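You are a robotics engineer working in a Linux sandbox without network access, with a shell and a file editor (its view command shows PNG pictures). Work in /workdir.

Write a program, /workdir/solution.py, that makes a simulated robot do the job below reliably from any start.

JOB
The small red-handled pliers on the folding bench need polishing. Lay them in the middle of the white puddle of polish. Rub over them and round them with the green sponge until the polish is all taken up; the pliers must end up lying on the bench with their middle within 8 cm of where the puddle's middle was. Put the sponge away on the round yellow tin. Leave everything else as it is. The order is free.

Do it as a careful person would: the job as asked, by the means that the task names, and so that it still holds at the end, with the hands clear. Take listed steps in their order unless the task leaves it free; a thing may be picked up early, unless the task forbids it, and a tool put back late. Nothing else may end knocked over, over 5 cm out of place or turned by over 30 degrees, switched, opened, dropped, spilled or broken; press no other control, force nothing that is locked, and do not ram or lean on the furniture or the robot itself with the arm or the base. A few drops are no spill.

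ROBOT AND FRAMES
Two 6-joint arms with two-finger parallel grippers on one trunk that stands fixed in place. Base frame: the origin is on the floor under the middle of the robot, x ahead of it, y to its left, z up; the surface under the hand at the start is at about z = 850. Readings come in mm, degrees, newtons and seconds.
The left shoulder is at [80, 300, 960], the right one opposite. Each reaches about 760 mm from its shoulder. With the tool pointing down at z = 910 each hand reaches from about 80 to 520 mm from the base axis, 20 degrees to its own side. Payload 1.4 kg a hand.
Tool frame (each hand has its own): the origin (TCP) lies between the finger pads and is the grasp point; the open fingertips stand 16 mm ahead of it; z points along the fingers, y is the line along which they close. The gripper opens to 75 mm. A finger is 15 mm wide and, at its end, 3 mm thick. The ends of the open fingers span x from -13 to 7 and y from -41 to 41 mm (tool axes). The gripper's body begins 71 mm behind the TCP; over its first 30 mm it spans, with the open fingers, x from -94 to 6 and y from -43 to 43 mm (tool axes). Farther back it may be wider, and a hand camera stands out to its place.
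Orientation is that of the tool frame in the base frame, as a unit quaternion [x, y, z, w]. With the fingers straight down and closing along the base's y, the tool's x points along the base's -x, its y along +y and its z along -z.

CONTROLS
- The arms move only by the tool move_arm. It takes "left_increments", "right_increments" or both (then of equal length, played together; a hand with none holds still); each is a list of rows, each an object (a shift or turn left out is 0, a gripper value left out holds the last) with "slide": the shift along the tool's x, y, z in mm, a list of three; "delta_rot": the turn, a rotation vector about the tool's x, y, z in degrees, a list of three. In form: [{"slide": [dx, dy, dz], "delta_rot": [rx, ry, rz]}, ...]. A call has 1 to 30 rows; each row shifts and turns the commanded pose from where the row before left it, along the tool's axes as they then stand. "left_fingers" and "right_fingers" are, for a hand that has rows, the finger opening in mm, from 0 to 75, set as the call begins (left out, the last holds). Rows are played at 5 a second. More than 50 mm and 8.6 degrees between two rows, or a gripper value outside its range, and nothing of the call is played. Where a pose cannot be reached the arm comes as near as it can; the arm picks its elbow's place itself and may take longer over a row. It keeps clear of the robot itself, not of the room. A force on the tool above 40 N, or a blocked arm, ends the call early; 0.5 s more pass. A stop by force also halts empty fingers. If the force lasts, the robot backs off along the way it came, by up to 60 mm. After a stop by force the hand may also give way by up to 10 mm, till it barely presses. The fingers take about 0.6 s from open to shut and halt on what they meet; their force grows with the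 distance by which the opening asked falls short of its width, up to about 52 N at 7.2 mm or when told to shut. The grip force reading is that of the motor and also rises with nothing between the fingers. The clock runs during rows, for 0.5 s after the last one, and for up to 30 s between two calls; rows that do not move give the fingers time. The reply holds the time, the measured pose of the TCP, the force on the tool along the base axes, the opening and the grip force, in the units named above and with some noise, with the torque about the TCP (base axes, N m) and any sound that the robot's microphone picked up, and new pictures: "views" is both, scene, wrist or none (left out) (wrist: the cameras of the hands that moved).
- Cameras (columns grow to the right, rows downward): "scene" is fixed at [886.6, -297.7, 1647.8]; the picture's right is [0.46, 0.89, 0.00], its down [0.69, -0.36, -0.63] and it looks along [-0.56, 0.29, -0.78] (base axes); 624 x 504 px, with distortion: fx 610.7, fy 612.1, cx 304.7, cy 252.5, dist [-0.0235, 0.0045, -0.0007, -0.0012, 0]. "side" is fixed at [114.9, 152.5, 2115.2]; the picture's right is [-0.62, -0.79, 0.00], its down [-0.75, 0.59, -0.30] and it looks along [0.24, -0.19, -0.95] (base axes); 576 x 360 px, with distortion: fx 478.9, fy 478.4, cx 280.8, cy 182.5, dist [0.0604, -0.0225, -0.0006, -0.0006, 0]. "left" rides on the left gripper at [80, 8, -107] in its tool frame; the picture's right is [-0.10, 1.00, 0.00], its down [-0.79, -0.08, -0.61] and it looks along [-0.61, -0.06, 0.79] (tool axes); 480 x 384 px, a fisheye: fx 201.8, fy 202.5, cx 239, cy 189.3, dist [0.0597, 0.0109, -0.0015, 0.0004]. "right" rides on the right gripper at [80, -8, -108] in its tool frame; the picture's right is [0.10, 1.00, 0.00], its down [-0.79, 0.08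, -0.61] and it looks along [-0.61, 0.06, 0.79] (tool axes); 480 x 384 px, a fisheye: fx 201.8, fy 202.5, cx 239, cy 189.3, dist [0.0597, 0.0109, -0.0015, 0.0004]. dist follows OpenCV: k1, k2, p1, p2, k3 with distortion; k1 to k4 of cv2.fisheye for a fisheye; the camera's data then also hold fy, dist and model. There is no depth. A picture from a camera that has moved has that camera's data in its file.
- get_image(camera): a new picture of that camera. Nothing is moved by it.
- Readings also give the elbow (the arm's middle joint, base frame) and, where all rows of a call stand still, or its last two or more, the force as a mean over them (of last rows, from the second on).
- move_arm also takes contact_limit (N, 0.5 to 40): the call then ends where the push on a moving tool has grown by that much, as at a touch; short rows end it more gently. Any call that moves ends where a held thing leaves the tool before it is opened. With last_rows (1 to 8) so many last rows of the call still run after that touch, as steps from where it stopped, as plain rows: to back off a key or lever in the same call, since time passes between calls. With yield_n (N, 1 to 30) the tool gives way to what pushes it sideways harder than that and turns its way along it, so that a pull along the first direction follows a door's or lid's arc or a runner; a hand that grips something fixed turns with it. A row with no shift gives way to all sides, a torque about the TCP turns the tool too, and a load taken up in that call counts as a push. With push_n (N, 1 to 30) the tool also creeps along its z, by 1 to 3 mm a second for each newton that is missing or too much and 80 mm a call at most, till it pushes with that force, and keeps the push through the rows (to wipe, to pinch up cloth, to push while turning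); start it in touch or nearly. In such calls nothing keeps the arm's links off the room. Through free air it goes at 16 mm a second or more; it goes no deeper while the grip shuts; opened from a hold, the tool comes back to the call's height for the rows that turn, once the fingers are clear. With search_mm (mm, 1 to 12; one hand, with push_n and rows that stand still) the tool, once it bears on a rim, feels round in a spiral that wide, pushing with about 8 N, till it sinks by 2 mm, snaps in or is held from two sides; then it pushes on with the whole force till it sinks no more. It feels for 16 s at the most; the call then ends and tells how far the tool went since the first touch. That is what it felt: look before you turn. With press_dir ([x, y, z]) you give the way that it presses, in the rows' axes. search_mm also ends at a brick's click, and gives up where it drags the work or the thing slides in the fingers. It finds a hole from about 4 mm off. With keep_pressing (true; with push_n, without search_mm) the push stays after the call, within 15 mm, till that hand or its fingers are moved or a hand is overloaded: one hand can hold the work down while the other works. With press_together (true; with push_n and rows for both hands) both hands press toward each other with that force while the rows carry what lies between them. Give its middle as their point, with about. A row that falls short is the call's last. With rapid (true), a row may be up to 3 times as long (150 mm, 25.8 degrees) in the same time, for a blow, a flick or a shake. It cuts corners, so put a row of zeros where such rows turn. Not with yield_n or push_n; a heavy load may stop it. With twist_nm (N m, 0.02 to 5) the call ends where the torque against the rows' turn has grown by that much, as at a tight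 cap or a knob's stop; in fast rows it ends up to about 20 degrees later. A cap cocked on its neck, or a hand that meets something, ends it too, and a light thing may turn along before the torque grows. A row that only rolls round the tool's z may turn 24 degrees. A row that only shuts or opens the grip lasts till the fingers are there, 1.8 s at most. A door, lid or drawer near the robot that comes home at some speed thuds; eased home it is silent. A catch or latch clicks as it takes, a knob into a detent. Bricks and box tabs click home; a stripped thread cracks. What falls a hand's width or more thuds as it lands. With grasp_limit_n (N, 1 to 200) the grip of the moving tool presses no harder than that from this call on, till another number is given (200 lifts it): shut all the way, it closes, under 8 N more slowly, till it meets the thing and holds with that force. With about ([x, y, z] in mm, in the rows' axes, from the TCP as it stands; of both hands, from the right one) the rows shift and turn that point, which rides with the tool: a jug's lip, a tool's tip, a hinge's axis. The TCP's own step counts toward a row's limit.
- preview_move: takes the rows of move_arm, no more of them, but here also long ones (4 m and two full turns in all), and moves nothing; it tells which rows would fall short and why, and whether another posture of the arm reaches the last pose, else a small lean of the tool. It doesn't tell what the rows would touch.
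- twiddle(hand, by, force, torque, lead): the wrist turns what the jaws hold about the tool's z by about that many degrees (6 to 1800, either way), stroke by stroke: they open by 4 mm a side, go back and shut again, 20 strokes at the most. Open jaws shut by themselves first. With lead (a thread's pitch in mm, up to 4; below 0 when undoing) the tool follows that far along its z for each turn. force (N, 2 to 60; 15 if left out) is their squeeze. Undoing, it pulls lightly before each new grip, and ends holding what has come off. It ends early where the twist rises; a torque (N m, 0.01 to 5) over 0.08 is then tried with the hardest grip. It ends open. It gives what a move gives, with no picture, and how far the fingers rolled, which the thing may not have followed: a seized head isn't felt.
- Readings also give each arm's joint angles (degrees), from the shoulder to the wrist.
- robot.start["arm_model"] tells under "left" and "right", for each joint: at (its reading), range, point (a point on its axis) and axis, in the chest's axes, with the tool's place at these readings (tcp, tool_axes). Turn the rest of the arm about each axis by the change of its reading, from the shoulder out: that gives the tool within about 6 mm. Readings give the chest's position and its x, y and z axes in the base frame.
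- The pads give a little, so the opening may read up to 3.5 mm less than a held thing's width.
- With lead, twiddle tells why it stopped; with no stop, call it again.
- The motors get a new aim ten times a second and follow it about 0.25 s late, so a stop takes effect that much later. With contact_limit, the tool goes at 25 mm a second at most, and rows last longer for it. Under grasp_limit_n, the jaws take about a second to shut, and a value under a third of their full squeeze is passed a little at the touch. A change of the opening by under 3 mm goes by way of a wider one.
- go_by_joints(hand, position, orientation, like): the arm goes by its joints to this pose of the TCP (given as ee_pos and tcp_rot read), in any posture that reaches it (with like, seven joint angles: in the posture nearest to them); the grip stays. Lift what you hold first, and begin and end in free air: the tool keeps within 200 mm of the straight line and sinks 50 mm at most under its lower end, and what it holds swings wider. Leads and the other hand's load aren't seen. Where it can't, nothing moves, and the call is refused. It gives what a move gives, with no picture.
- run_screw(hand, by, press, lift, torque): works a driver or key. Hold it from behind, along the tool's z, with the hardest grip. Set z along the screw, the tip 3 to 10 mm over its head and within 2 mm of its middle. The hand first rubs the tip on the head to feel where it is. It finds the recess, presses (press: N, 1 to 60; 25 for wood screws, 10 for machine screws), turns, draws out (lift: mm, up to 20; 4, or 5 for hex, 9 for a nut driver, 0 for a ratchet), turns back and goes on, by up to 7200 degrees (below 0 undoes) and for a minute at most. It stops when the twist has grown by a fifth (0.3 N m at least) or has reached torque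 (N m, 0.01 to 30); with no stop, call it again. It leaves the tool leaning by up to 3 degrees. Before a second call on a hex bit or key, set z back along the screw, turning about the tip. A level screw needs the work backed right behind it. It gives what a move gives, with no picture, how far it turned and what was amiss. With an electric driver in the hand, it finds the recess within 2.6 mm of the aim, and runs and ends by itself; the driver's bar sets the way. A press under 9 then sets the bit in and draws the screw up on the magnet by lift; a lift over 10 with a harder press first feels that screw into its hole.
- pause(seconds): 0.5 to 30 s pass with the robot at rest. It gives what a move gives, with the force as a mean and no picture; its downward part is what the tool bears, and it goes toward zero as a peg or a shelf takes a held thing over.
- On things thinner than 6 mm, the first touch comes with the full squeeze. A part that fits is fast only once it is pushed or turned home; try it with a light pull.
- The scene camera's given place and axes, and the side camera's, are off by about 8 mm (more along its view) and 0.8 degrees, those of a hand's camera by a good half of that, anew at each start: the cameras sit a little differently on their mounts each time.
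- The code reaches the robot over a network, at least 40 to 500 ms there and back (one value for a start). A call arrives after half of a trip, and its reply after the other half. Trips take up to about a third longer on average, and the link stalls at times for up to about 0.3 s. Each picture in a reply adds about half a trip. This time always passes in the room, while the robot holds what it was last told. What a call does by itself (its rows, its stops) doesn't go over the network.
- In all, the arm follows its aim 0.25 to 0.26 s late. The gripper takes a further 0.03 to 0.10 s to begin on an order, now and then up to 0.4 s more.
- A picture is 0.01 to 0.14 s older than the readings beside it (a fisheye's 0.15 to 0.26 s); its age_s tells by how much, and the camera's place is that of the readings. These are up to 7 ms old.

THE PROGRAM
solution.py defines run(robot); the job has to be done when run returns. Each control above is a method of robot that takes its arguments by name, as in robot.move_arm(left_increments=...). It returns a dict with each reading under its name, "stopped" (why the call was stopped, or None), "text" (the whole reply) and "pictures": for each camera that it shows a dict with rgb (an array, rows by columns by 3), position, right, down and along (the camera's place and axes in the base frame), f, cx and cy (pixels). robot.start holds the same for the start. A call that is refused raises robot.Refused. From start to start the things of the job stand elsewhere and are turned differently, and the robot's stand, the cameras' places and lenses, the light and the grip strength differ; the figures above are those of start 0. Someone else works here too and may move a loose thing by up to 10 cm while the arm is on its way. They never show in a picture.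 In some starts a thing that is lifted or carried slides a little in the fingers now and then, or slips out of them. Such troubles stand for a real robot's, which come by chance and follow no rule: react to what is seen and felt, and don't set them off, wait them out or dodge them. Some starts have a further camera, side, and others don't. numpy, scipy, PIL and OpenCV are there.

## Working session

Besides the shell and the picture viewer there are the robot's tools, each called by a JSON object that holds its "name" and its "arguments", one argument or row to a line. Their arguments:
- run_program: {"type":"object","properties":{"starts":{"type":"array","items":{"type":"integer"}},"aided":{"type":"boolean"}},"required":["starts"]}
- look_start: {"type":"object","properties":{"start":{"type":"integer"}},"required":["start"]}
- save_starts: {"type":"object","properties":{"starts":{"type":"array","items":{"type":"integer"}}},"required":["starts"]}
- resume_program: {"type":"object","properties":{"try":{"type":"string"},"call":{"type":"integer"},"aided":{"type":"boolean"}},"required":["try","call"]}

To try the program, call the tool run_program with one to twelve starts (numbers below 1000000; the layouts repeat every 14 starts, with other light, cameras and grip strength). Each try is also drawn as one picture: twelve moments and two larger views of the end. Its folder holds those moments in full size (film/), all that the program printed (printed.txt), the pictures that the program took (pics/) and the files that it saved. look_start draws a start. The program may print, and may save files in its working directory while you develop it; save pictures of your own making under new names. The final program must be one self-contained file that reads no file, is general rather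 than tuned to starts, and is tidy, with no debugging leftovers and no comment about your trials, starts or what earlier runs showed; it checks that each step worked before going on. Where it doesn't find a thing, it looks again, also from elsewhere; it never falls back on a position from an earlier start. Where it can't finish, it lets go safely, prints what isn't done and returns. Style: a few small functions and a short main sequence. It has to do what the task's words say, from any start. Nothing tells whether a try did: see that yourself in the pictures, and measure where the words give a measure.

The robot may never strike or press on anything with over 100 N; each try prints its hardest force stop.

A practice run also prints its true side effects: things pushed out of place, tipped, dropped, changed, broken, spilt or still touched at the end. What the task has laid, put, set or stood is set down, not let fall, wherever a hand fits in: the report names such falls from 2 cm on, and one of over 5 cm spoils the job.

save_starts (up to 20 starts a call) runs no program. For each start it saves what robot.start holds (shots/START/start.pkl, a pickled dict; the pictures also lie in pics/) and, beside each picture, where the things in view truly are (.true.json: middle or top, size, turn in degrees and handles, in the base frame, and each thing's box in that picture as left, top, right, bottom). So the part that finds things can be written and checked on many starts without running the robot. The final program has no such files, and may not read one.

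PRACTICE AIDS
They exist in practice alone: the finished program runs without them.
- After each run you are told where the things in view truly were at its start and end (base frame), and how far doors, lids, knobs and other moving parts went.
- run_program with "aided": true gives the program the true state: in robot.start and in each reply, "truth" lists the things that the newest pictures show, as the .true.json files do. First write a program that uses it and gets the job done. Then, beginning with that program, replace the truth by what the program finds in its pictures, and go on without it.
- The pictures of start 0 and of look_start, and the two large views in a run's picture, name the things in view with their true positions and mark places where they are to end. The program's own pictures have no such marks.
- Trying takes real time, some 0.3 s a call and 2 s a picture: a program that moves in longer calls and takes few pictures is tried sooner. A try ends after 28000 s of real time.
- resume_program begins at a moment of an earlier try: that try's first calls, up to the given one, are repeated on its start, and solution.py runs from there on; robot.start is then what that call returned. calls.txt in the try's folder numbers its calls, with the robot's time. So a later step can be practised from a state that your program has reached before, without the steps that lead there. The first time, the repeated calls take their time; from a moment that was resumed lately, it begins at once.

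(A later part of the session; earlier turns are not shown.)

```bash
cd /workdir/dev; cat src/c_hand.py
```

```text
def find_fingertips(brightness, expected):
    """Pixels of the two dark fingertips near where they are expected."""
    tips = []
    for u, v in expected.round().astype(int):
        patch = cv2.resize(np.float32(brightness[v - 25:v + 35, u - 25:u + 25]), None, fx=4, fy=4)
        dark, light = np.percentile(patch, [4, 70])
        finger = max(blobs(patch <= 0.6 * dark + 0.4 * light, 1), key=lambda blob: blob[-1].sum())
        rows, columns = np.nonzero(finger)
        tips.append([u - 25.4 + columns[rows < rows.min() + 12].mean() / 4, v - 25.4 + rows.min() / 4])
    return np.array(tips)


# ---------------------------------------------------------------- moving

class Arm:
    """Joint angles for a pose of the tool. A pose is x, y, z, yaw, pitch, lean."""

    def __init__(self, start, side):
        model, chest = start["arm_model"][side], np.array(start["chest axes"])
        points = np.array(model["point"]) @ chest + start["chest position"]
        axes, tool = np.array(model["axis"]) @ chest, (np.array(model["tool_axes"]) @ chest).T
        tcp = np.array(model["tcp"]) @ chest + start["chest position"]
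        wrist = points[6] + axes[6] * ((points[5] - points[6]) @ axes[6])
        self.base = at(points[0], points[1, 2])
        self.wrist = tool.T @ (wrist - tcp)
        self.links = np.linalg.norm(np.diff([self.base, *points[[1, 3, 4]], wrist], axis=0), axis=1)
        self.senses = np.round([axes[0, 2], 1, 0, 1, 1, axes[5, 0], axes[6, 2]])
        self.limits = np.array(model["range"]).T - model["at"] + self.angles(tcp, tool)
        self.limits[:, 2] = -180, 180  # this joint is not built in
        self.limits[0, 3] = 18  # the elbow stays a little bent

    def angles(self, tcp, tool):
        offset, upper, fore, hand = self.links
        wrist = tcp + tool @ self.wrist - self.base
        out, side, along = heading(bearing(wrist)), heading(bearing(wrist) + 90), tool[:, 2]
        dip = np.arctan2(along @ out, along[2]) % (2 * np.pi)
        r, h = wrist @ out - offset - hand * np.sin(dip), wrist[2] - hand * np.cos(dip)
        elbow = np.arccos(np.clip((r * r + h * h - upper ** 2 - fore ** 2) / (2 * upper * fore), -1, 1))
        shoulder = np.arctan2(r, h) - np.arctan2(fore * np.sin(elbow), upper + fore * np.cos(elbow))
        elbow -= max(0.0, np.hypot(r, h) - upper - fore) / 100  # below zero: out of reach by so much
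        roll = bearing(np.cross(side, along) @ tool)
        pitches = np.degrees([shoulder, 0, elbow, dip - shoulder - elbow, np.arcsin(along @ side)])
        return self.senses * [bearing(wrist), *pitches, roll]

    def ease(self, pose):
        """Degrees left to the nearest joint limit; below zero the pose cannot be reached."""
        angles = self.angles(np.array(pose[:3]), attitude(*pose[3:]))
        return min((angles - self.limits[0]).min(), (self.limits[1] - angles).min())

    def outward(self, point):
        return bearing(np.array(point[:2]) - self.base[:2])

    def within_reach(self, pose):
        """The pose, drawn in toward the shoulder as far as it takes to reach it."""
        back = np.r_[heading(self.outward(pose)), 0, 0, 0]
        return next((p for p in pose - np.outer(np.r_[0:30:1, 30:120:3], back) if self.ease(p) >= 0), pose)


class Hand(Arm):
    """One arm with its gripper and camera. aim is the pose commanded, tcp the place reached."""

    def __init__(self, robot, side):
        super().__init__(robot.start, side)
        self.robot, self.side, self.other = robot, side, None
        self.error = np.zeros(3)  # how much farther along the hand is than it reads
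        self.read(robot.start)
        self.trim = np.eye(3)  # makes up for how the hand droops and twists unread
        self.set_aim(self.tcp, self.tool)
        self.holds = self.grip = None
        self.brightest = robot.start["pictures"][side]["rgb"].max(-1)
        self.camera_offset = np.zeros(3)

    def read(self, reply):
        self.tcp = self.error + reply[self.side + "_ee_pos"]
        self.tool = Rot.from_quat(reply[self.side + "_tcp_rot"]).as_matrix()
        self.width = reply[self.side + "_gripper_width"]
        self.squeeze = reply[self.side + "_grip_force"]

    def correct(self, by):
        """Take the hand to be so much farther along than was thought."""
        self.error, self.base, self.tcp = self.error + by, self.base + by, self.tcp + by
        self.aim = self.aim + [*by, 0, 0, 0]

    def level(self, tilt):
        """Take the hand to be tilted so that something level looks tilted by so much."""
        commanded = attitude(*self.aim[3:]) @ self.trim
        self.trim = self.trim @ self.tool.T @ tilt @ self.tool
        self.set_aim(self.aim[:3], commanded)

    def set_aim(self, tcp, tool):
        yaw, lean, pitch = Rot.from_matrix(tool @ self.trim.T).as_euler("ZXY", degrees=True)
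        self.aim = np.r_[tcp, yaw, wrap(180 - pitch), lean]

    def rows_to(self, pose, speed):
        """Rows for a straight way to a pose. They are short where the elbow is nearly straight, or it would sway."""
        start, end = (np.r_[p[:3], self.outward(p) + wrap(p[3] - self.outward(p)), p[4:]] for p in (self.aim, pose))
        way = np.array([start, *map(self.within_reach, np.linspace(start, end, 30)[1:])])
        bend = np.log([max(self.angles(p[:3], attitude(*p[3:]))[3], 10) for p in way])
        shifts, turns = np.linalg.norm(np.diff(way, axis=0).reshape(-1, 2, 3), axis=2).T
        count = np.r_[0, np.max([shifts * 5 / speed, turns / 6, abs(np.diff(bend)) / 0.08], axis=0).cumsum()]
        rows = []
        for row in np.linspace(0, count[-1], int(count[-1]) + 2)[1:]:
            place, tool = self.aim[:3], attitude(*self.aim[3:]) @ self.trim
            self.aim = np.array([np.interp(row, count, values) for values in way.T])
            turn = Rot.from_matrix(tool.T @ attitude(*self.aim[3:]) @ self.trim).as_rotvec(degrees=True)
            rows.append({"slide": ((self.aim[:3] - place) @ tool).tolist(), "delta_rot": turn.tolist()})
        return rows

    def play(self, rows, **options):
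        """Play rows, and tell why if they end early: both hands then aim at where they are."""
        for i in range(0, len(rows), 30):
            reply = self.robot.move_arm(**{self.side + "_increments": rows[i:i + 30]}, **options)
            self.read(reply)
            if reply["stopped"] or "short by" in reply["text"]:
                for hand in (self, self.other):
                    hand.read(reply)
                    hand.set_aim(hand.tcp, hand.tool)
                return reply["stopped"] or "out of reach"
        return None

    def move(self, *poses, speed=150):
        """Go through the poses; fail if the way is blocked or the held thing is lost."""
        for _ in range(20):
            stopped = self.play([row for pose in poses for row in self.rows_to(pose, speed)] + [STILL])
            if self.holds and not self.feels():
                lost, self.holds = self.holds, None
                raise Failed(f"the {lost} slipped out of the {self.side} hand")
            if not stopped:
                return
            if stopped == "out of reach" and self.limits[0, 3] < 28:
                self.limits[0, 3] += 5
            elif "left the tool" not in stopped:
                break
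        raise Failed(f"the {self.side} hand was {stopped}")

    def settle(self, pose, within=2.0, speed=150):
        """Go to a pose and make up for what the soft joints fall short of it."""
        pose = self.within_reach(pose)
        self.move(pose, speed=speed)
        for _ in range(3):
            if np.linalg.norm(self.aim[:3] - self.tcp) > 35:
                raise Failed(f"the {self.side} hand is held back")
            if np.linalg.norm((pose[:3] - self.tcp) * [1, 1, 0.5]) > within:
                self.shift(0.8 * (pose[:3] - self.tcp))

    def shift(self, by, speed=50):
        self.move(self.aim + [*by, 0, 0, 0], speed=speed)

    def rise(self, z, *then):
        """Go straight up to at least a height, and on through further poses."""
        up = [np.r_[self.tcp[:2], z, self.aim[3:]]] if self.aim[2] < z else []
        self.move(*up, *then, speed=150 if then else 80)

    def touch_down(self, point, press):
        """Come down where the TCP should stop, till something holds it up and it trails its aim by press more."""
        if self.tcp[2] > point[2] + 16:
            self.shift(point + 12 * UP - self.tcp)
        trail = np.clip(self.tcp[2] - self.aim[2], 3, 12)
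        for again in range(6):
            missing = trail + press - (self.tcp[2] - self.aim[2])
            if again and missing < 0.4 * press:
                return
            self.shift(at(point - self.tcp, min(point[2] - self.tcp[2], 0) - max(missing, 5)))

    def fingers(self, width):
        for _ in range(3):
            if not self.play([STILL] * 4, grasp_limit_n=40, **{self.side + "_fingers": width}):
                break

    def feels(self):
        return self.width > 12 and self.squeeze > 5

    def look(self):
        """A picture from the hand's camera, whose place is corrected by where it shows the fingertips."""
        reply = self.robot.move_arm(**{self.side + "_increments": [STILL]}, views="wrist")
        self.read(reply)
        pic = reply["pictures"][self.side]
        pic = dict(pic, position=pic["position"] + self.error - self.tcp)

        def tips_at(offset):
            return project(pic, (FINGERTIPS - offset) @ self.tool.T)

        if self.width > 73.5:
            self.brightest = np.maximum(self.brightest, pic["rgb"].max(-1))
            tips = find_fingertips(self.brightest, tips_at(0))
            fit = least_squares(lambda offset: (tips_at(offset) - tips).ravel(), np.zeros(3))
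            if abs(fit.fun).max() < 1.5 and np.linalg.norm(fit.x) < 20:
                self.camera_offset = fit.x
        droop = self.tool @ self.trim.T @ self.tool.T
        position = self.tcp + droop @ (pic["position"] + self.tool @ self.camera_offset)
        return dict(pic, position=position, **{axis: droop @ pic[axis] for axis in ("right", "down", "along")})
```

```bash
cd /workdir/dev; cat src/d_job.py; cat mk.sh; ls . src
```

```text
# ---------------------------------------------------------------- the job

TRAVEL = BENCH + 115  # an empty hand passes over everything near at this height
CARRY = 42  # the sponge passes over the pliers and the tin with its underside this high
BESIDE = SPONGE_SIZE[1] / 2 + 20  # its middle comes down this far from the side of the pliers


class Job:
    """The holder is the hand on the side of the pliers, the rubber the one on the side of the sponge."""

    def __init__(self, robot):
        self.robot = robot
        self.rubber, self.holder = Hand(robot, "left"), Hand(robot, "right")
        self.rubber.other, self.holder.other = self.holder, self.rubber
        self.cameras = {name: np.zeros(3) for name in ("scene", "side") if name in robot.start["pictures"]}

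    # ------------------------------------------------------------ looking

    def picture(self, camera):
        pic = self.robot.get_image(camera=camera)["pictures"][camera]
        return dict(pic, position=pic["position"] + self.cameras[camera])

    def park(self, hand):
        pose = np.r_[at(hand.base, TRAVEL + 20) + [220, 0, 0], 0, 10, 0]
        if not np.allclose(hand.aim, pose):
            hand.rise(TRAVEL, pose)

    def hover(self, hand, pose, within):
        """Bring an empty hand to a pose, passing over the things on the way."""
        if apart(hand.aim, pose) > 70 or abs(wrap(hand.aim[3] - pose[3])) > 30:
            hand.rise(TRAVEL, raised(pose, max(0, TRAVEL - pose[2])))
        hand.settle(pose, within, speed=100)

    def locate(self, find, name):
        """Find a thing with the fixed cameras or else, from above the bench, with a free hand's."""
        for camera in self.cameras:
            if (found := find(self.picture(camera))) is not None:
                return found
        for hand in (h for h in (self.holder, self.rubber) if not h.holds):
            inward = -np.sign(hand.base[1])
            for turn, out in ((20, 400), (40, 470), (0, 470), (20, 520)):
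                place = at(hand.base, TRAVEL + 20) + out * heading(inward * turn)
                hand.rise(TRAVEL, np.r_[place, inward * turn, 25, 0])
                if (found := find(hand.look())) is not None:
                    break
            self.park(hand)
            if found is not None:
                return found
        raise Failed(f"the {name} cannot be seen")

    def agree(self, hand, seen, middle, find, name):
        """Set a hand's readings right by where it sees a located thing, unless that has been moved since."""
        if apart(seen, middle) > 28:
            self.park(hand)
            if apart(self.locate(find, name)[0], middle) > 12:
                raise Failed(f"someone has moved the {name}")
        hand.correct(middle - seen)

    def survey(self):
        """Find the things, share out the hands, and choose the way along which both can work at the puddle."""
        self.park(self.holder)
        self.park(self.rubber)
        pics = [self.picture(camera) for camera in self.cameras]
        for find in (find_puddle, find_tin) if "side" in self.cameras else ():
            first, second = map(find, pics)
            if first is not None and second is not None and apart(first, second) < 80:
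                self.cameras["side"] += first - second
                break
        self.puddle, self.tin = self.locate(find_puddle, "puddle"), self.locate(find_tin, "tin")
        pliers, sponge = self.locate(find_pliers, "pliers")[0], self.locate(find_sponge, "sponge")[0]
        if (pliers[1] - sponge[1]) * self.holder.base[1] < 0:
            self.holder, self.rubber = self.rubber, self.holder
        self.polish = {camera: find_polish(self.picture(camera), apart(GRID, self.puddle) < 45) for camera in self.cameras}
        self.room = find_room(pics, (sponge, self.puddle))
        ways = np.linspace(self.rubber.outward(self.puddle), self.holder.outward(self.puddle), 20)
        self.way = max(ways, key=lambda yaw: min(self.holder.ease(Grip(0, 15, 0, 40).pose(self.puddle, yaw)),
                                                 self.rubber.ease(Grip(0, 24, 0, 40).pose(self.puddle, yaw))))
        self.axes = np.array([heading(self.way), heading(self.way + 90 * np.sign(self.rubber.base[1]))])

    def places(self, points):
        """Points of the bench as places by the puddle: along the way, and across it toward the rubber's side."""
        return (points[..., :2] - self.puddle[:2]) @ self.axes[:, :2].T

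    # ------------------------------------------------------------ the pliers

    def plan_pliers(self, middle, yaw, spread):
        """The hand, the grip and the yaw with which the pliers are best taken and laid in the puddle."""
        def cost(plan):
            hand, grip, way = plan
            laid = grip.pose(at(self.puddle, middle[2] + 20), way)
            ease = min(hand.ease(grip.pose(middle, yaw)), hand.ease(laid))
            return (25 * (hand is self.rubber) + 2 * abs(grip.lean) + 0.3 * abs(grip.pitch - 20) - 0.3 * grip.back
                    - min(ease, 25) - 10 * min(ease, 0))

        backs = np.clip(35 - 2 * spread, -15, (25, 10))  # spread handles are taken nearer the hinge
        grips = [Grip(back, 7, *angles) for back in backs
                 for angles in product((0, 180), (0, 10, 20, 30, 40, 45), (0, 4, -4, 8, -8))]
        hands = [hand for hand in (self.holder, self.rubber) if not hand.holds]
        return min(product(hands, grips, (self.way, self.way + 180)), key=cost)

    def take_pliers(self, hand, grip, middle, yaw):
        for height in (70, 42, 42, 42):
            self.hover(hand, raised(grip.pose(middle, yaw), height), 8)
            found = find_pliers(hand.look())
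            if found is None or abs(wrap(found[1] - yaw)) > 30:
                raise Failed("the pliers are not where they were seen")
            self.agree(hand, found[0], middle, find_pliers, "pliers")
            yaw = found[1]
            if height < 50 and apart(found[0], middle) < 12:
                break
        pose = grip.pose(middle, yaw)
        self.hover(hand, raised(pose, 27), 3)
        hand.touch_down(pose[:3], press=10)
        hand.fingers(0)
        if not 25 < hand.width < 62:
            raise Failed("the fingers did not close on both handles")
        hand.holds, hand.grip = "pliers", grip._replace(above=hand.tcp[2] - middle[2])

    def let_go(self, hand):
        hand.holds = None
        hand.fingers(75)
        hand.rise(hand.tcp[2] + 65)

    def lay_pliers(self, within=15, askew=20):
        """Lay the pliers along the way in the middle of the puddle, unless they lie so, and tell how they lie."""
        for again in range(4):
            middle, yaw, spread = self.locate(find_pliers, "pliers")
            if apart(middle, self.puddle) < within + 3 * again and abs(wrap(yaw - self.way, 180)) <= askew:
                return middle, yaw, spread
            hand, grip, way = self.plan_pliers(middle, yaw, spread)
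            self.take_pliers(hand, grip, middle, yaw)
            pose = hand.within_reach(hand.grip.pose(at(self.puddle, middle[2]), way))
            hand.rise(pose[2] + 45)
            hand.settle(raised(pose, 36), 15, speed=120)
            hand.touch_down(pose[:3], press=7)
            self.let_go(hand)
            self.park(hand)
        raise Failed("the pliers do not stay in the puddle")

    def centre_pliers(self):
        self.lay_pliers(within=40, askew=90)

    # ------------------------------------------------------------ the sponge

    def find_sponge(self, pic):
        """The sponge, on the bench or on the tin."""
        found = find_sponge(pic, TIN_HEIGHT)
        return found if found is not None and apart(found[0], self.tin) < TIN_RADIUS + 5 else find_sponge(pic)

    def plan_sponge(self, middle, yaw):
        """A grip, and which way round, with which the sponge stays flat at the puddle and on the tin."""
        hand = self.rubber

        def cost(plan):
            grip, way = plan
            poses = (raised(grip.pose(middle, way), 30), grip.pose(at(self.puddle, middle[2]), self.way),
                     grip.pose(at(self.tin, middle[2] + TIN_HEIGHT), hand.outward(self.tin)))
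            eases = np.array([hand.ease(pose) for pose in poses])
            camera_room = sample(self.room, poses[0][:3] - 135 * heading(way))[0]
            return (0.4 * grip.pitch + 0.3 * grip.back - 0.3 * min(camera_room, 40)
                    - np.minimum(eases, (12, 35, 25)).sum() - 10 * min(eases[0] - 3, 0))

        grips = [Grip(back, 8, 0, pitch) for back, pitch in product((6, 14, 20), (35, 40, 45, 49))]
        return min(product(grips, (yaw, yaw + 180)), key=cost)

    def take_sponge(self):
        """Take the sponge, unless it is held. Lying flat, it also shows how the hand droops."""
        hand = self.rubber
        if hand.holds:
            return
        middle, yaw, _ = self.locate(self.find_sponge, "sponge")
        grip, yaw = self.plan_sponge(middle, yaw)
        for height in (75, 35, 33, 33, 33):
            self.hover(hand, raised(grip.pose(middle, yaw), height), height / 10)
            if (found := self.find_sponge(hand.look())) is None:
                raise Failed("the sponge is not where it was seen")
            hand.trim = hand.trim @ hand.tool.T @ found[2] @ hand.tool
            self.agree(hand, found[0], middle, self.find_sponge, "sponge")
            yaw += wrap(found[1] - yaw, 180)
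            if height < 50 and apart(grip.pose(middle, yaw), hand.tcp) < 5 and abs(wrap(yaw - hand.aim[3])) < 3:
                break
        pose = grip.pose(middle, yaw)
        self.hover(hand, raised(pose, 27), 3)
        for height in (20, 10, 0):
            hand.shift(pose[:3] + height * UP - hand.tcp)
        hand.fingers(28)
        if not hand.feels():
            raise Failed("the fingers did not close on the sponge")
        hand.holds, hand.grip = "sponge", grip._replace(above=hand.tcp[2] - middle[2])
        self.draw_sponge_back()

    def sponge_over(self, place, height):
        """The rubber's pose with the sponge's underside at a height over a place by the puddle."""
        return self.rubber.grip.pose(self.puddle + place @ self.axes + (height + SPONGE_SIZE[2] / 2) * UP, self.way)

    def draw_sponge_back(self):
        """Hold the sponge low over the bench where it hides neither the puddle nor the pliers."""
        aside = self.puddle + [-60, 150 * np.sign(self.rubber.base[1]), 0]
        pose = self.sponge_over(self.places(aside), CARRY)
        self.rubber.rise(pose[2] + 8, pose)

    def rub(self, path, height=0.0, press=13):
        """Press the sponge down at the first place of a path, draw it along the path and lift it."""
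        hand = self.rubber
        poses = np.array([self.sponge_over(place, height) for place in path])
        hand.move(self.sponge_over(path[0], CARRY))
        hand.touch_down(hand.within_reach(poses[0])[:3], press)
        poses[:, 2] = hand.aim[2]
        hand.move(*poses[1:], self.sponge_over(path[-1], CARRY + 8), speed=60)

    def rub_pliers(self):
        """Rub along both sides of the pliers, and lightly to and fro over them."""
        self.take_sponge()
        pliers = self.lay_pliers(within=30, askew=25)
        middle, body = self.places(pliers[0]), self.places(np.vstack(pliers_parts(*pliers)))
        for across in (body[:, 1].max() + BESIDE, body[:, 1].min() - BESIDE):
            near = across - 12 * np.sign(across)
            self.rub([(0, across), (25, near), (-35, near), (25, near), (0, across)])
        self.rub([middle + (along, 0) for along in (0, 18, -18, 18, -18, 18, 0)], PLIERS_HEIGHT, press=6)

    def polish_left(self):
        """The places where polish shows or may lie under the pliers, and the places that these cover."""
        self.rubber.move(self.sponge_over((45, 0), CARRY + 6))
        close = self.rubber.look()
        self.draw_sponge_back()
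        handles, head = pliers_parts(*self.locate(find_pliers, "pliers"))
        body = np.vstack([handles, head])
        area = (apart(GRID, self.puddle) < 55) & np.all([apart(GRID, point) > 26 for point in head], axis=0)
        shown = find_polish(close, area)
        for camera, at_first in self.polish.items():
            shown |= find_polish(self.picture(camera), grown(at_first, 4)) & area
        wet = grown(np.any([apart(GRID, self.puddle) < 24, *self.polish.values()], axis=0), 4)
        return self.places(np.vstack([GRID[shown], body[sample(wet, body) > 0.5]])), self.places(body)

    def wipe_up(self):
        """Rub in from the side, nudging the pliers off the polish, till none has shown twice running."""
        self.take_sponge()
        clean = 0
        for again in range(8):
            left, body = self.polish_left()
            clean = 0 if len(left) else clean + 1
            if clean == 2:
                return
            along, across = np.clip(left.mean(0), -25, 25) if len(left) else (0, 0)
            abreast, far = np.clip(body[:, 0].min() / 2 + body[:, 0].max() / 2, -30, 30), min(across, -7 - 5 * again)
            strokes = [(along + end, lane) for lane in (far + 8, across + 18, far + 8) for end in (35, -35)]
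            self.rub([(abreast, max(body[:, 1].max() + BESIDE, 30)), (abreast, far), (abreast, far + 8), *strokes])
        raise Failed("polish is left")

    def put_sponge_away(self):
        hand = self.rubber
        self.take_sponge()
        tin = self.tin = self.locate(find_tin, "tin")
        for _ in range(3):
            pose = hand.grip.pose(at(tin, BENCH + CARRY + 6 + SPONGE_SIZE[2] / 2), hand.outward(tin))
            hand.move(pose - np.r_[90 * heading(pose[3] + 90 * np.sign(hand.base[1])), 0, 0, 0])
            seen = find_tin_closely(hand.look())
            if seen is None:
                break
            tin, off = seen, apart(seen, tin)
            if off < 28:
                break
            self.draw_sponge_back()
            self.tin = self.locate(find_tin, "tin")
        pose = hand.within_reach(hand.grip.pose(tin + SPONGE_SIZE[2] / 2 * UP, hand.outward(tin)))
        hand.settle(raised(pose, CARRY - TIN_HEIGHT), 5)
        hand.touch_down(pose[:3], press=4)
        self.let_go(hand)
        self.park(hand)
        if apart(self.locate(self.find_sponge, "sponge")[0], self.tin) > 24:
            raise Failed("the sponge does not lie on the middle of the tin")

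    # ------------------------------------------------------------ trouble

    def retire(self, hand):
        """Set down what the hand holds where it is, let go and park."""
        if hand.holds:
            half = (SPONGE_SIZE[2] if hand.holds == "sponge" else PLIERS_HEIGHT) / 2
            hand.touch_down(at(hand.tcp, BENCH + half + hand.grip.above), press=6)
        if hand.width < 73:
            self.let_go(hand)
        self.park(hand)

    def stand_back(self):
        """Clear the place of work: the sponge stays in the hand, anything else is let go."""
        for hand in (self.rubber, self.holder):
            if hand.holds == "sponge":
                self.draw_sponge_back()
            else:
                self.retire(hand)

    def attempt(self, step, *arguments, tries=4):
        """Carry out a step, beginning it anew with the place cleared whenever it goes wrong."""
        for again in range(tries):
            try:
                if again:
                    self.stand_back()
                step(*arguments)
                return True
            except (Failed, self.robot.Refused) as trouble:
                print(f"Trouble: {trouble}.")
        return False


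def run(robot):
    job = Job(robot)
    if not job.attempt(job.survey, tries=2):
        print("Not done: nothing was moved, since the things were not found.")
        return
    for step, what in ((job.lay_pliers, "laying the pliers in the puddle"),
                       (job.rub_pliers, "rubbing over and round the pliers"),
                       (job.wipe_up, "taking up all the polish"),
                       (job.put_sponge_away, "putting the sponge on the tin"),
                       (job.centre_pliers, "leaving the pliers where the puddle was")):
        if not job.attempt(step):
            print(f"Not done: {what}.")
    for hand in (job.rubber, job.holder):
        job.attempt(job.retire, hand)
#!/bin/bash
cd /workdir/dev; if [ "$1" = final ]; then cat src/*.py > ../solution.py; else cat src/*.py logger.py $1 > ../solution.py; fi; python3 -m py_compile ../solution.py
.:
base.py
ed.py
ends.py
exp1.py
exp2.py
exp3.py
exp4.py
lg.sh
lib.py
lib2.py
logger.py
mk.sh
ov.py
pics.py
rounds.py
sheet.py
src
src_v1
t_err.py
t_geo.py
t_lvl.py
t_plan.py
t_reach.py
t_see.py
t_sp.py
t_td.py
t_wr.py
tr.py
vis.py
x_probe.py

src:
a_head.py
b_see.py
c_hand.py
d_job.py
```

```bash
cd /workdir/dev; cat logger.py lib2.py t_wr.py ends.py rounds.py ed.py lg.sh; cat t_see.py t_plan.py; ls /workdir; ls /workdir/runs 2>/dev/null | head -30; nproc
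```

```text
# ======== development logger
import time as _time, pickle as _pickle
np.set_printoptions(suppress=True, precision=1, linewidth=220)
_S = {"depth": 0, "t0": _time.time(), "t": 0, "truth": {}, "log": open("log.txt", "w"), "pic": "", "last": {}}
def _fmt(x):
    if isinstance(x, Hand): return x.side
    if isinstance(x, Job) or callable(x): return ""
    if isinstance(x, dict): return "<%s>" % x.get("tag", "")
    if isinstance(x, np.ndarray):
        if x.shape == (3, 3): return "rot" + str(Rot.from_matrix(x).as_rotvec(degrees=True))
        if x.dtype == bool: return "cells%d" % x.sum()
        return str(x) if x.size < 12 else "arr%s" % (x.shape,)
    if isinstance(x, (tuple, list)): return "(" + ",".join(_fmt(y) for y in x[:8]) + ")"
    if isinstance(x, float): return "%.1f" % x
    return str(x)[:60]
def _say(s):
    _S["log"].write("%d/%d/%d %s%s\n" % (_S.get("n", 0), _S["t"], _time.time() - _S["t0"], "  " * _S["depth"], s)); _S["log"].flush()
def _traced(f, name, enter):
    def g(*a, **k):
        args = " ".join(_fmt(x) for x in a)
        if enter: _say(name + " " + args); _S["depth"] += 1
        try: r = f(*a, **k)
        except Exception as e:
            if not getattr(e, "said", 0): _say("!! %s: %s" % (name, e)); e.said = 1
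            raise
        finally:
            if enter: _S["depth"] -= 1
        if a and isinstance(a[0], Hand):
            h = a[0]; _say("%s %s -> %s | aim %s lag %s w %.1f sq %.1f F %s%s" % (name, args if name != "move" else h.side, _fmt(r), h.aim, h.tcp - h.aim[:3], h.width, h.squeeze, _S["last"].get(h.side + "_contact_force"), " cam %s" % h.camera_offset if name == "look" else ""))
        elif r is not None or not enter: _say("%s %s -> %s" % (name, "" if enter else args, _fmt(r)))
        return r
    g.__name__ = name
    return g
for _n in [n for n in globals() if n.startswith("find_") and n not in ("find_fingertips", "find_room", "find_solid", "find_sponge")]: globals()[_n] = _traced(globals()[_n], _n, False)
for _n in [n for n, v in vars(Job).items() if callable(v) and n not in ("__init__", "picture", "places", "sponge_over", "hover", "agree", "locate", "attempt")]: setattr(Job, _n, _traced(getattr(Job, _n), _n, not _n.startswith(("find", "plan"))))
for _n in ("settle", "touch_down", "fingers", "look", "move", "correct"): setattr(Hand, _n, _traced(getattr(Hand, _n), _n, False))
_td = Hand.touch_down
def _touch(self, *a, **k):
    _td(self, *a, **k)
    if "truth" in self.robot.start: self.robot.get_image(camera="scene")
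Hand.touch_down = _touch
class _Spy:
    def __init__(self, robot): self._r = robot; self.start = robot.start; self.Refused = robot.Refused; self.n = 0; self.pics = {}
    def __getattr__(self, name):
        def call(**k):
            r = getattr(self._r, name)(**k); self.n += 1; _S["n"] = self.n
            if "time_s" in r:
                _S["t"] = r["time_s"]; _S["last"] = r
                for s in ("left", "right"):
                    if np.linalg.norm(r[s + "_contact_force"]) > 22: _say("!! force %s %s" % (s, r[s + "_contact_force"]))
            for l in r["text"].split("\n"):
                if "short by" in l or not l.startswith(("left", "right", "chest", "time_s", "taken", "stops so far")) and l.strip(): _say("!! text (call %d): %s" % (self.n, l[:200]))
            for c, p in r.get("pictures", {}).items():
                p["tag"] = "%d_%s" % (self.n, c); self.pics[p["tag"]] = p
            for o in r.get("truth", []):
                if o["name"] in ("pliers", "sponge", "wax tin"):
                    s = "%s %s" % (o["centre"], [o.get(k) for k in ("yaw", "tilt", "top_z") if k in o])
                    if _S["truth"].get(o["name"]) != s: _S["truth"][o["name"]] = s; _say("   TRUE %s %s" % (o["name"], s))
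            return r
        return call
_run = run
def run(robot):
    spy = _Spy(robot)
    try:
        _run(spy)
        for c in ("scene", "side"):
            if c in robot.start["pictures"]: spy.get_image(camera=c)
    finally:
        _pickle.dump({t: dict(p, rgb=cv2.imencode(".png", p["rgb"])[1]) for t, p in spy.pics.items()}, open("pics.pkl", "wb"))
import glob,json,os,sys,time,pickle
for f in sorted(glob.glob('/workdir/dev/src/*.py')): exec(compile(open(f).read(),f,'exec'))
from sheet import load, sheet
from tr import truth
from base import ortho
np.set_printoptions(suppress=True,precision=1,linewidth=200)
def rp(f):
    p=json.load(open(f[:-4]+'.json')); p={k:(np.array(v) if isinstance(v,list) else v) for k,v in p.items()}; p['rgb']=cv2.imread(f)[...,::-1].copy(); return p
def spy(fn,*a):
    loc={}
    def prof(frame,ev,arg):
        if ev=='return' and frame.f_code is fn.__code__: loc.update(frame.f_locals)
    sys.setprofile(prof)
    try: r=fn(*a)
    finally: sys.setprofile(None)
    return r,loc
def rundir(n,s='*'): return sorted(glob.glob(f'/workdir/runs/{int(n):03d}_start{s}'))[-1]
def runpics(n,s='*'):
    P=pickle.load(open(rundir(n,s)+'/pics.pkl','rb'))
    return {t:dict(p,rgb=cv2.imdecode(p['rgb'],1)) for t,p in P.items()}
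from lib2 import *
import re
ims=[];lab=[];S=[]; t0=time.time()
for d in [d for n in sys.argv[1:] for d in sorted(glob.glob(f'/workdir/runs/{int(n):03d}_start*'))]:
    s=int(d.split('start')[1]); n=d.split('/')[-1][:3]; P=runpics(n,s); t=None; c=0
    for l in open(d+'/log.txt'):
        if m:=re.search(r'TRUE pliers \[(.*?)\] \[(.*?),',l): t=np.array(m[1].split(','),float),float(m[2])
        if m:=re.search(r'find_pliers <(\d+_(right|left))>',l):
            c+=1
            if c>7: break
            p=P[m[1]]; r,v=spy(find_pliers,p); b=v['best']; sc=-v['misfit'](b) if b is not None else 0; S.append(sc)
            if r is None or sc<0.7 or abs(wrap(r[1]+r[2]/2-t[1]))>8 or apart(r[0],t[0])>32:
                print(n,s,m[1],'%.2f'%sc,b,t,['%.2f'%v['misfit'](f) for f in v['fits']])
                im=ortho(p,858,t[0][0]-150,t[0][0]+150,t[0][1]-150,t[0][1]+150,1.2); ims.append(im); lab.append(f'{s} {m[1]}')
print(len(S),np.percentile(S,[0,5,25,50,100]).round(2).tolist(),time.time()-t0)
if ims: sheet(ims[:12],6,'/workdir/my/a.png',lab[:12])
from lib2 import *
ims=[];lab=[]
for d in [d for n in sys.argv[1:] for d in sorted(glob.glob(f'/workdir/runs/{int(n):03d}_start*'))]:
    s=int(d.split('start')[1]); P=runpics(d.split('/')[-1][:3],s)
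    x,y={0:(570,-160),8:(570,-10),9:(520,40)}.get(s%14,(520,-60) if s%14 in (3,4,5,10,13) else (520,-10))
    k=[k for k in P if k.endswith('scene')][-1]
    ims.append(ortho(P[k],850,x-110,x+110,y-150,y+100,0.85)); lab.append(d.split('/')[-1])
sheet(ims,5,'/workdir/my/a.png',lab)
from lib2 import *
import re
ims=[];lab=[]; n=int(sys.argv[1]); N=int(sys.argv[2])
for s in map(int,sys.argv[3:]):
    P=runpics(n,s); L=open(rundir(n,s)+'/log.txt').read()
    x,y={0:(570,-160),8:(570,-10),9:(520,40)}.get(s%14,(520,-60) if s%14 in (3,4,5,10,13) else (520,-10))
    ks=list(dict.fromkeys(re.findall(r'find_polish <(\d+_scene)>',L)))[:N-1]+[[k for k in P if k.endswith('scene')][-1]]
    for i in range(N):
        im=ortho(P[ks[min(i,len(ks)-1)]],850,x-95,x+95,y-135,y+75,0.95)
        ims.append(im if i<len(ks) else im*0); lab.append(f'{s} {ks[i]}' if i<len(ks) else '')
sheet(ims,N,'/workdir/my/a.png',lab)
def sub(f, *pairs):
    f='/workdir/dev/src/'+f; s=open(f).read()
    for a,b in zip(pairs[::2],pairs[1::2]):
        assert s.count(a)==1,(s.count(a),a)
        s=s.replace(a,b)
    open(f,'w').write(s)
#!/bin/bash
# lg.sh RUN START grep-v-pattern width
grep -v "${3:-move \|settle \|park}" /workdir/runs/$(printf %03d $1)_start$2/log.txt | python3 -c "
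import sys,re
for l in sys.stdin:
    l=re.sub(r'^(\d+)/\d+/\d+',r'\1',l.rstrip())
    l=re.sub(r'-?\d+\.\d*',lambda m:str(int(round(float(m[0])))),l)
    l=re.sub(' +',' ',l).replace('[ ','[').replace(' ]',']').replace(' -> None |','').replace(', ',' ').replace(' w 75 sq 0','')
    if ' correct ' in l: l=l.split(' aim')[0]
    print(l[:${4:-170}])
" 2>/dev/null
from lib2 import *
E={k:[] for k in ('pl','sp','tin','pu')}; PU={}
t0=time.time()
for s in range(int(sys.argv[1]),int(sys.argv[2])):
    T=truth(s); P=load(s)['pictures']
    for c in ('scene','side'):
        if c not in P: continue
        pic=P[c]
        r,l=spy(find_pliers,pic); sc=-l['misfit'](l['best']) if l['best'] is not None else 0
        if r is None: print(s,c,'no pliers',round(sc,2))
        else:
            e=apart(r[0],T['pliers']['centre']); a=wrap(r[1]-T['pliers']['yaw']); E['pl'].append([e,a,r[2],100*sc])
            if e>35 or abs(a)>8 or r[2]>6: print(s,c,'pliers',E['pl'][-1])
        r,l=spy(find_solid,pic,(is_green,is_yellow),sponge_shape(),16)
        if r is None: print(s,c,'no sponge')
        else:
            e=apart(r[0],T['sponge']['centre']); E['sp'].append([e,l['best']])
            if e>35: print(s,c,'sponge',e)
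        r,l=spy(find_tin,pic); sc=l['score']; far=apart(GRID,T['wax tin']['centre'])>60
        if r is None: print(s,c,'no tin',sc.max())
        else:
            e=apart(r,T['wax tin']['centre']); E['tin'].append([e,100*sc.max(),100*sc[far].max()])
            if e>35: print(s,c,'tin',e)
        r,l=spy(find_puddle,pic)
        if r is None: print(s,c,'no puddle')
        else: PU.setdefault(s%14,[]).append((s,c,r)); E['pu'].append([100*l['best']])
for k,v in E.items(): print(k,len(v),np.percentile(v,[0,5,50,95,100],axis=0).T.round(1).tolist())
for k,v in sorted(PU.items()):
    m=np.median([r for s,c,r in v],0); print(k,m,[(s,c,r) for s,c,r in v if apart(r,m)>35])
print(time.time()-t0)
from lib2 import *
class R:
    Refused=Exception
    def __init__(s,n): s.start=load(n)
    def get_image(s,camera): return {'pictures':s.start['pictures']}
Job.park=lambda s,h:None
for n in range(14):
    for m in (n,n+14,n+28,n+42):
        j=Job(R(m)); T=truth(m)
        try: j.survey(); break
        except Exception as e: pass
    p=np.array(T['pliers']['centre']); y=T['pliers']['yaw']
    t=time.time(); h,g,w=j.plan_pliers(p,y,0); t=time.time()-t
    sp=j.locate(find_sponge,''); gs,ws=j.plan_sponge(sp[0],sp[1]); j.rubber.grip=gs
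    print(n,m,'way %.0f'%j.way,h.side,np.array(g),'%.0f ease %d %d'%(w,h.ease(g.pose(p,y)),h.ease(g.pose(j.puddle+28*UP,w))),'| sp',np.array(gs),'%.0f'%ws,int(j.rubber.ease(raised(gs.pose(sp[0],ws),30))),[int(j.rubber.ease(j.sponge_over(q,0))) for q in ((0,80),(0,0),(35,0),(0,-80))],'t%.1f'%t)
__pycache__
dev
my
pics
runs
shots
solution.py
start0
002_start3
003_start3
004_start3
005_start3
008_start3
009_start3
010_start0
010_start1
010_start6
010_start7
011_start1
012_start1
013_start0
013_start1
013_start11
013_start4
013_start8
013_start9
014_start4
015_start4
016_start0
016_start1
016_start10
016_start11
016_start12
016_start13
016_start2
016_start4
016_start5
016_start6
2
```

View /workdir/start0/pics/000_scene.png

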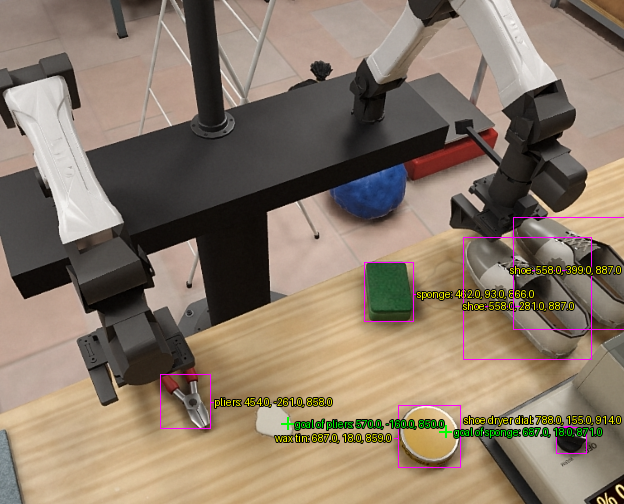

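```bash
cd /workdir/dev; python3 rounds.py 16 6 1 4 5 10; ./lg.sh 16 5 "move \|settle \|park\|look\|correct" 150 | head -120
```

```text
0 survey
1 TRUE pliers [425 -103 858] [-100 1]
1 TRUE sponge [431 83 866] [882]
1 TRUE wax tin [515 200 859] [6 0]
4 find_puddle <3_scene> -> [514 -64 850]
4 find_puddle <4_side> -> [521 -60 850]
5 find_puddle <5_scene> -> [514 -64 850]
6 find_tin <6_scene> -> [509 199 868]
7 find_pliers <7_scene> -> ([431 -108 858],-100,1)
9 find_polish <9_scene> cells1591 -> cells563
10 find_polish <10_side> cells1591 -> cells601
10 lay_pliers
11 find_pliers <11_scene> -> ([431 -108 858],-100,0)
11 plan_pliers [431 -108 858] -100 0 -> (right,(25,7,180,40,0),148)
11 take_pliers right (25,7,180,40,0) [431 -108 858] -100
14 find_pliers <14_right> -> ([436 -103 860],-98,0)
16 find_pliers <16_right> -> ([431 -108 858],-98,0)
20 touch_down right [434 -83 865] aim [432 -82 848 82 40 0] lag [3 -1 13] F [2 -1 6]
22 TRUE pliers [426 -102 858] [-101 1]
22 fingers right 0 aim [432 -82 848 82 40 0] lag [4 0 13] w 54 sq 30 F [0 -2 5]
23 TRUE pliers [419 -106 890] [-101 4]
24 TRUE pliers [518 -54 885] [146 4]
25 TRUE pliers [523 -52 869] [146 4]
26 TRUE pliers [530 -48 859] [146 2]
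26 touch_down right [536 -78 861] aim [542 -75 851 -32 40 0] lag [0 1 14] w 54 sq 30 F [5 5 7]
27 let_go right
28 TRUE pliers [530 -48 858] [146 1]
28 fingers right 75 aim [542 -75 851 -32 40 0] lag [2 3 16] F [1 0 0]
32 find_pliers <32_scene> -> ([524 -59 858],146,0)
32 lay_pliers -> ([524 -59 858],146,0)
32 rub_pliers
32 take_sponge
33 find_sponge <33_scene> -> ([425 80 866],90,rot[-1 0 0])
33 plan_sponge [425 80 866] 90 -> ((6,8,0,40,0),270)
36 find_sponge <36_left> -> ([437 71 864],88,rot[-1 -4 0])
39 find_sponge <39_left> -> ([418 80 866],88,rot[1 0 0])
45 TRUE sponge [430 82 867] [884]
45 fingers left 28 aim [428 85 868 -92 40 0] lag [-3 -2 6] w 29 sq 13 F [1 1 3]
45 draw_sponge_back
46 TRUE sponge [451 90 895] [917]
46 lay_pliers
47 find_pliers <47_scene> -> ([524 -59 858],146,0)
47 lay_pliers -> ([524 -59 858],146,0)
47 rub ((0,85),(25,73),(-35,73),(25,73),(0,85))
48 TRUE sponge [559 13 894] [916]
49 TRUE sponge [559 13 872] [894]
50 TRUE sponge [562 11 867] [885]
50 touch_down left [554 11 875] 13 aim [557 12 859 -32 40 0] lag [-1 -4 21] w 29 sq 14 F [3 -2 8]
52 TRUE sponge [556 10 897] [920]
52 rub ((0,-70),(25,-58),(-35,-58),(25,-58),(0,-70))
53 TRUE sponge [480 -116 899] [922]
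54 TRUE sponge [479 -116 868] [890]
55 TRUE sponge [481 -118 866] [885]
55 touch_down left [472 -121 875] 13 aim [475 -121 856 -32 40 0] lag [-2 -3 26] w 29 sq 13 F [3 -4 9]
56 TRUE sponge [481 -118 867] [885]
57 TRUE sponge [482 -113 873] [896]
58 TRUE sponge [482 -114 908] [931]
58 rub ([5 10],[23 10],[-13 10],[23 10],[-13 10],[23 10],[5 10]) 16
59 TRUE pliers [543 -35 858] [140 1]
59 TRUE sponge [521 -57 886] [909]
60 TRUE sponge [521 -57 885] [908]
61 TRUE pliers [548 -38 858] [142 1]
61 TRUE sponge [528 -61 880] [899]
61 touch_down left [519 -56 891] 6 aim [525 -52 882 -32 40 0] lag [-2 -9 14] w 29 sq 14 F [3 -3 6]
62 TRUE sponge [528 -60 880] [899]
63 TRUE pliers [553 -36 858] [142 1]
63 TRUE sponge [523 -54 904] [927]
64 wipe_up
64 take_sponge
64 polish_left
65 TRUE sponge [540 -67 885] [908]
66 draw_sponge_back
67 TRUE sponge [449 90 891] [914]
68 find_pliers <68_scene> -> ([546 -46 858],141,2)
68 find_polish <66_left> cells1853 -> cells420
69 find_polish <69_scene> cells731 -> cells443
70 find_polish <70_side> cells773 -> cells489
70 polish_left -> (arr(599 2),arr(80 2))
70 rub ((21,106),(21,-7),(21,1),(39,1),(-31,1),(39,18),(-31,18),(39,1))
71 TRUE sponge [585 19 892] [914]
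72 TRUE sponge [586 19 872] [894]
73 TRUE sponge [590 16 866] [885]
73 touch_down left [582 17 875] 13 aim [588 15 859 -32 40 0] lag [-2 -1 20] w 29 sq 14 F [4 -3 9]
75 TRUE pliers [509 -98 858] [151 1]
75 TRUE sponge [525 -53 867] [886]
76 TRUE pliers [513 -104 858] [146 1]
76 TRUE sponge [546 -69 866] [884]
77 TRUE sponge [488 -34 887] [911]
77 polish_left
78 TRUE sponge [536 -73 898] [921]
79 TRUE sponge [536 -73 898] [920]
79 draw_sponge_back
80 TRUE sponge [449 89 892] [915]
81 find_pliers <81_scene> -> ([507 -115 858],146,0)
81 find_polish <79_left> cells1928 -> cells50
82 find_polish <82_scene> cells731 -> cells0
83 find_polish <83_side> cells773 -> cells0
83 polish_left -> (arr(51 2),arr(80 2))
83 rub ((22,30),(22,-25),(22,-17),(60,-17),(-10,-17),(60,-7),(-10,-7),(60,-17))
84 TRUE sponge [549 -41 894] [917]
85 TRUE sponge [550 -44 871] [893]
86 TRUE sponge [553 -47 866] [885]
86 touch_down left [544 -48 875] 13 aim [549 -52 859 -32 40 0] lag [-2 0 22] w 29 sq 14 F [6 -4 8]
88 TRUE pliers [516 -115 858] [144 1]
88 TRUE sponge [548 -82 867] [884]
89 TRUE pliers [510 -120 858] [143 1]
89 TRUE sponge [545 -88 866] [884]
90 TRUE pliers [510 -121 858] [142 1]
90 TRUE sponge [544 -89 866] [884]
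91 TRUE sponge [498 -61 893] [917]
91 polish_left
92 TRUE sponge [533 -71 888] [911]
93 TRUE sponge [533 -71 887] [911]
93 draw_sponge_back
94 TRUE sponge [449 88 892] [915]
95 find_pliers <95_scene> -> ([504 -131 858],142,1)
95 find_polish <93_left> cells2054 -> cells0
96 TRUE sponge [449 88 892] [914]
96 find_polish <96_scene> cells731 -> cells0
97 find_polish <97_side> cells773 -> cells0
```

View /workdir/my/a.png

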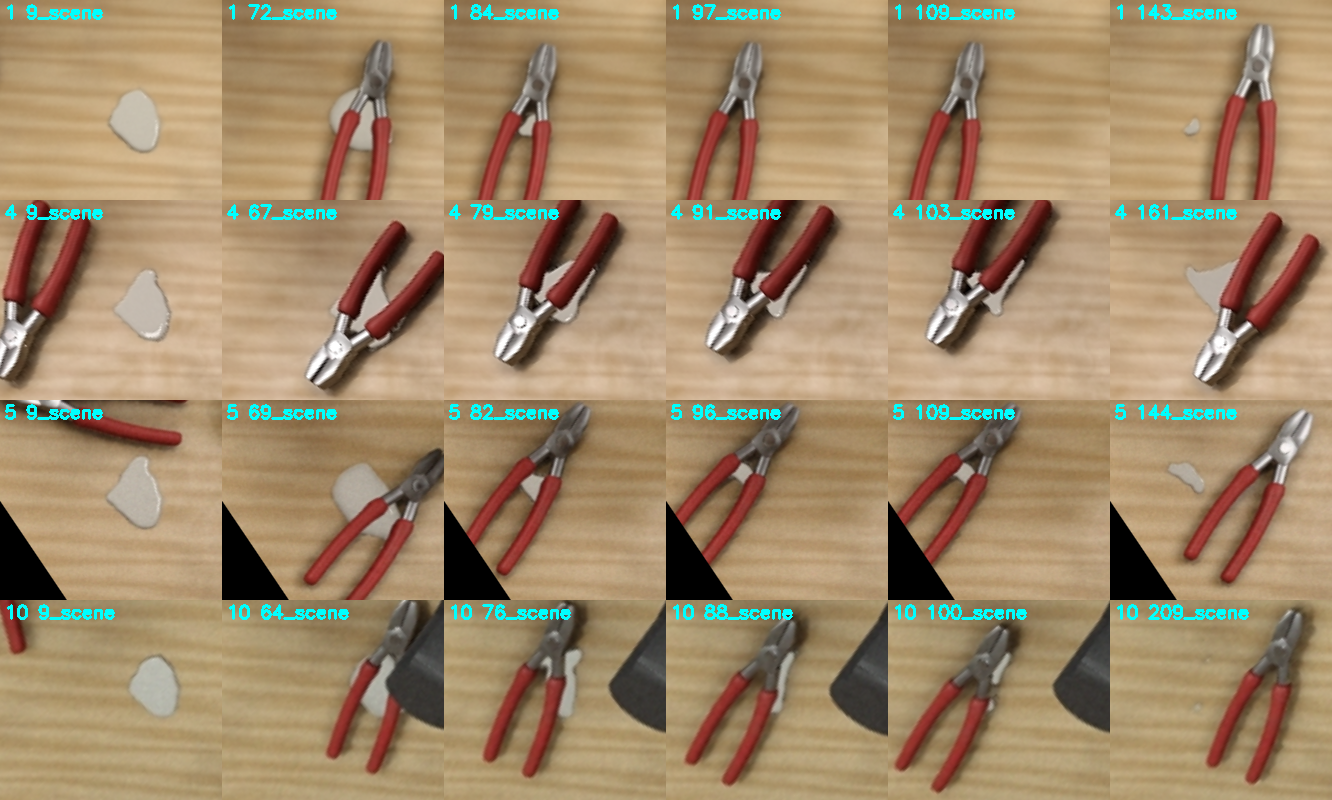

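```bash
cd /workdir/dev; python3 t_plan.py; python3 t_wr.py 16 13
```

```text
0 14 way -41 right [25  7  0 40  0] -41 ease 41 27 | sp [20.  8.  0. 49.  0.] 333 52 [-3, 4, -31, -3] t0.1
1 1 way -10 right [ 25   7 180  45   0] 170 ease 39 31 | sp [ 6.  8.  0. 40.  0.] 260 14 [51, 37, 21, 11] t0.1
2 2 way -6 right [25  7  0 40  0] -6 ease 66 34 | sp [ 6.  8.  0. 45.  0.] -30 49 [54, 39, 24, 11] t0.1
3 3 way -34 right [25  7  0 40  0] -34 ease 48 30 | sp [ 6.  8.  0. 45.  0.] 291 49 [41, 42, 25, 36] t0.1
4 4 way -31 right [25  7  0 30  0] -31 ease 56 23 | sp [ 6.  8.  0. 40.  0.] 56 25 [38, 36, 16, 26] t0.1
5 5 way -32 right [ 25   7 180  40   0] 148 ease 55 31 | sp [ 6.  8.  0. 40.  0.] 270 45 [40, 38, 20, 29] t0.1
6 6 way -2 right [ 25   7 180  40   0] 178 ease 51 34 | sp [ 6.  8.  0. 35.  0.] -1 56 [57, 40, 27, 8] t0.1
7 7 way -6 right [25  7  0 30  0] -6 ease 63 35 | sp [ 6.  8.  0. 49.  0.] 10 58 [68, 60, 50, 40] t0.1
8 8 way -9 right [25  7  0 40  0] -9 ease 26 26 | sp [ 6.  8.  0. 45.  0.] 320 48 [47, 33, 15, 5] t0.1
9 9 way 11 right [ 25   7 180  40   0] 191 ease 45 24 | sp [ 6.  8.  0. 35.  0.] 264 11 [56, 33, 20, -23] t0.2
10 10 way -24 right [ 25   7 180  40   0] 156 ease 42 35 | sp [ 6.  8.  0. 49.  0.] 255 24 [64, 58, 45, 46] t0.1
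11 11 way 2 right [25  7  0 30 -8] 2 ease 15 24 | sp [ 6.  8.  0. 35.  0.] 62 37 [57, 38, 25, -1] t0.1
12 12 way -2 right [ 25   7 180  40   0] 178 ease 44 36 | sp [ 6.  8.  0. 35.  0.] 331 45 [56, 39, 25, 5] t0.1
13 13 way -27 right [25  7  0 30  0] -27 ease 59 25 | sp [20.  8.  0. 49.  0.] 20 48 [61, 57, 44, 47] t0.1
016 12 16_right 0.67 [414.4 -86.4 293.9  21.6  -1.9   1. ] (array([409., -93., 858.]), -79.0) ['-0.36', '-0.67']
016 12 23_right 0.67 [413.9 -91.6 294.   21.6   2.8  -0.5] (array([409., -93., 858.]), -79.0) ['-0.43', '-0.67']
016 13 16_right 0.80 [ 416.6 -270.6  155.2   25.4    8.7    2. ] (array([ 521., -293.,  858.]), 23.0) ['-0.80', '-0.71']
016 13 21_right 0.85 [ 420.5 -299.3  231.3   41.1    6.7    1.4] (array([ 521., -293.,  858.]), 23.0) ['-0.83', '-0.85']
016 13 26_right 0.84 [ 419.9 -299.8  233.4   44.4    5.7    1.8] (array([ 521., -293.,  858.]), 23.0) ['-0.83', '-0.84']
016 13 31_right 0.85 [ 419.9 -300.7  231.4   40.4    6.5    1.7] (array([ 521., -293.,  858.]), 23.0) ['-0.83', '-0.85']
016 13 46_right 0.85 [ 417.1 -299.3  235.    48.1    6.3    1.9] (array([ 521., -293.,  858.]), 23.0) ['-0.83', '-0.85']
016 13 52_right 0.84 [ 416.7 -298.6  237.9   53.2    5.7    1.9] (array([ 521., -293.,  858.]), 23.0) ['-0.83', '-0.84']
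016 2 16_right 0.47 [ 629.1 -192.4   46.6   40.2    2.4   -4.4] (array([ 597., -209.,  858.]), 79.0) ['-0.47', '-0.45']
77 [0.47, 0.83, 0.95, 1.01, 1.11] 45.03404474258423
```

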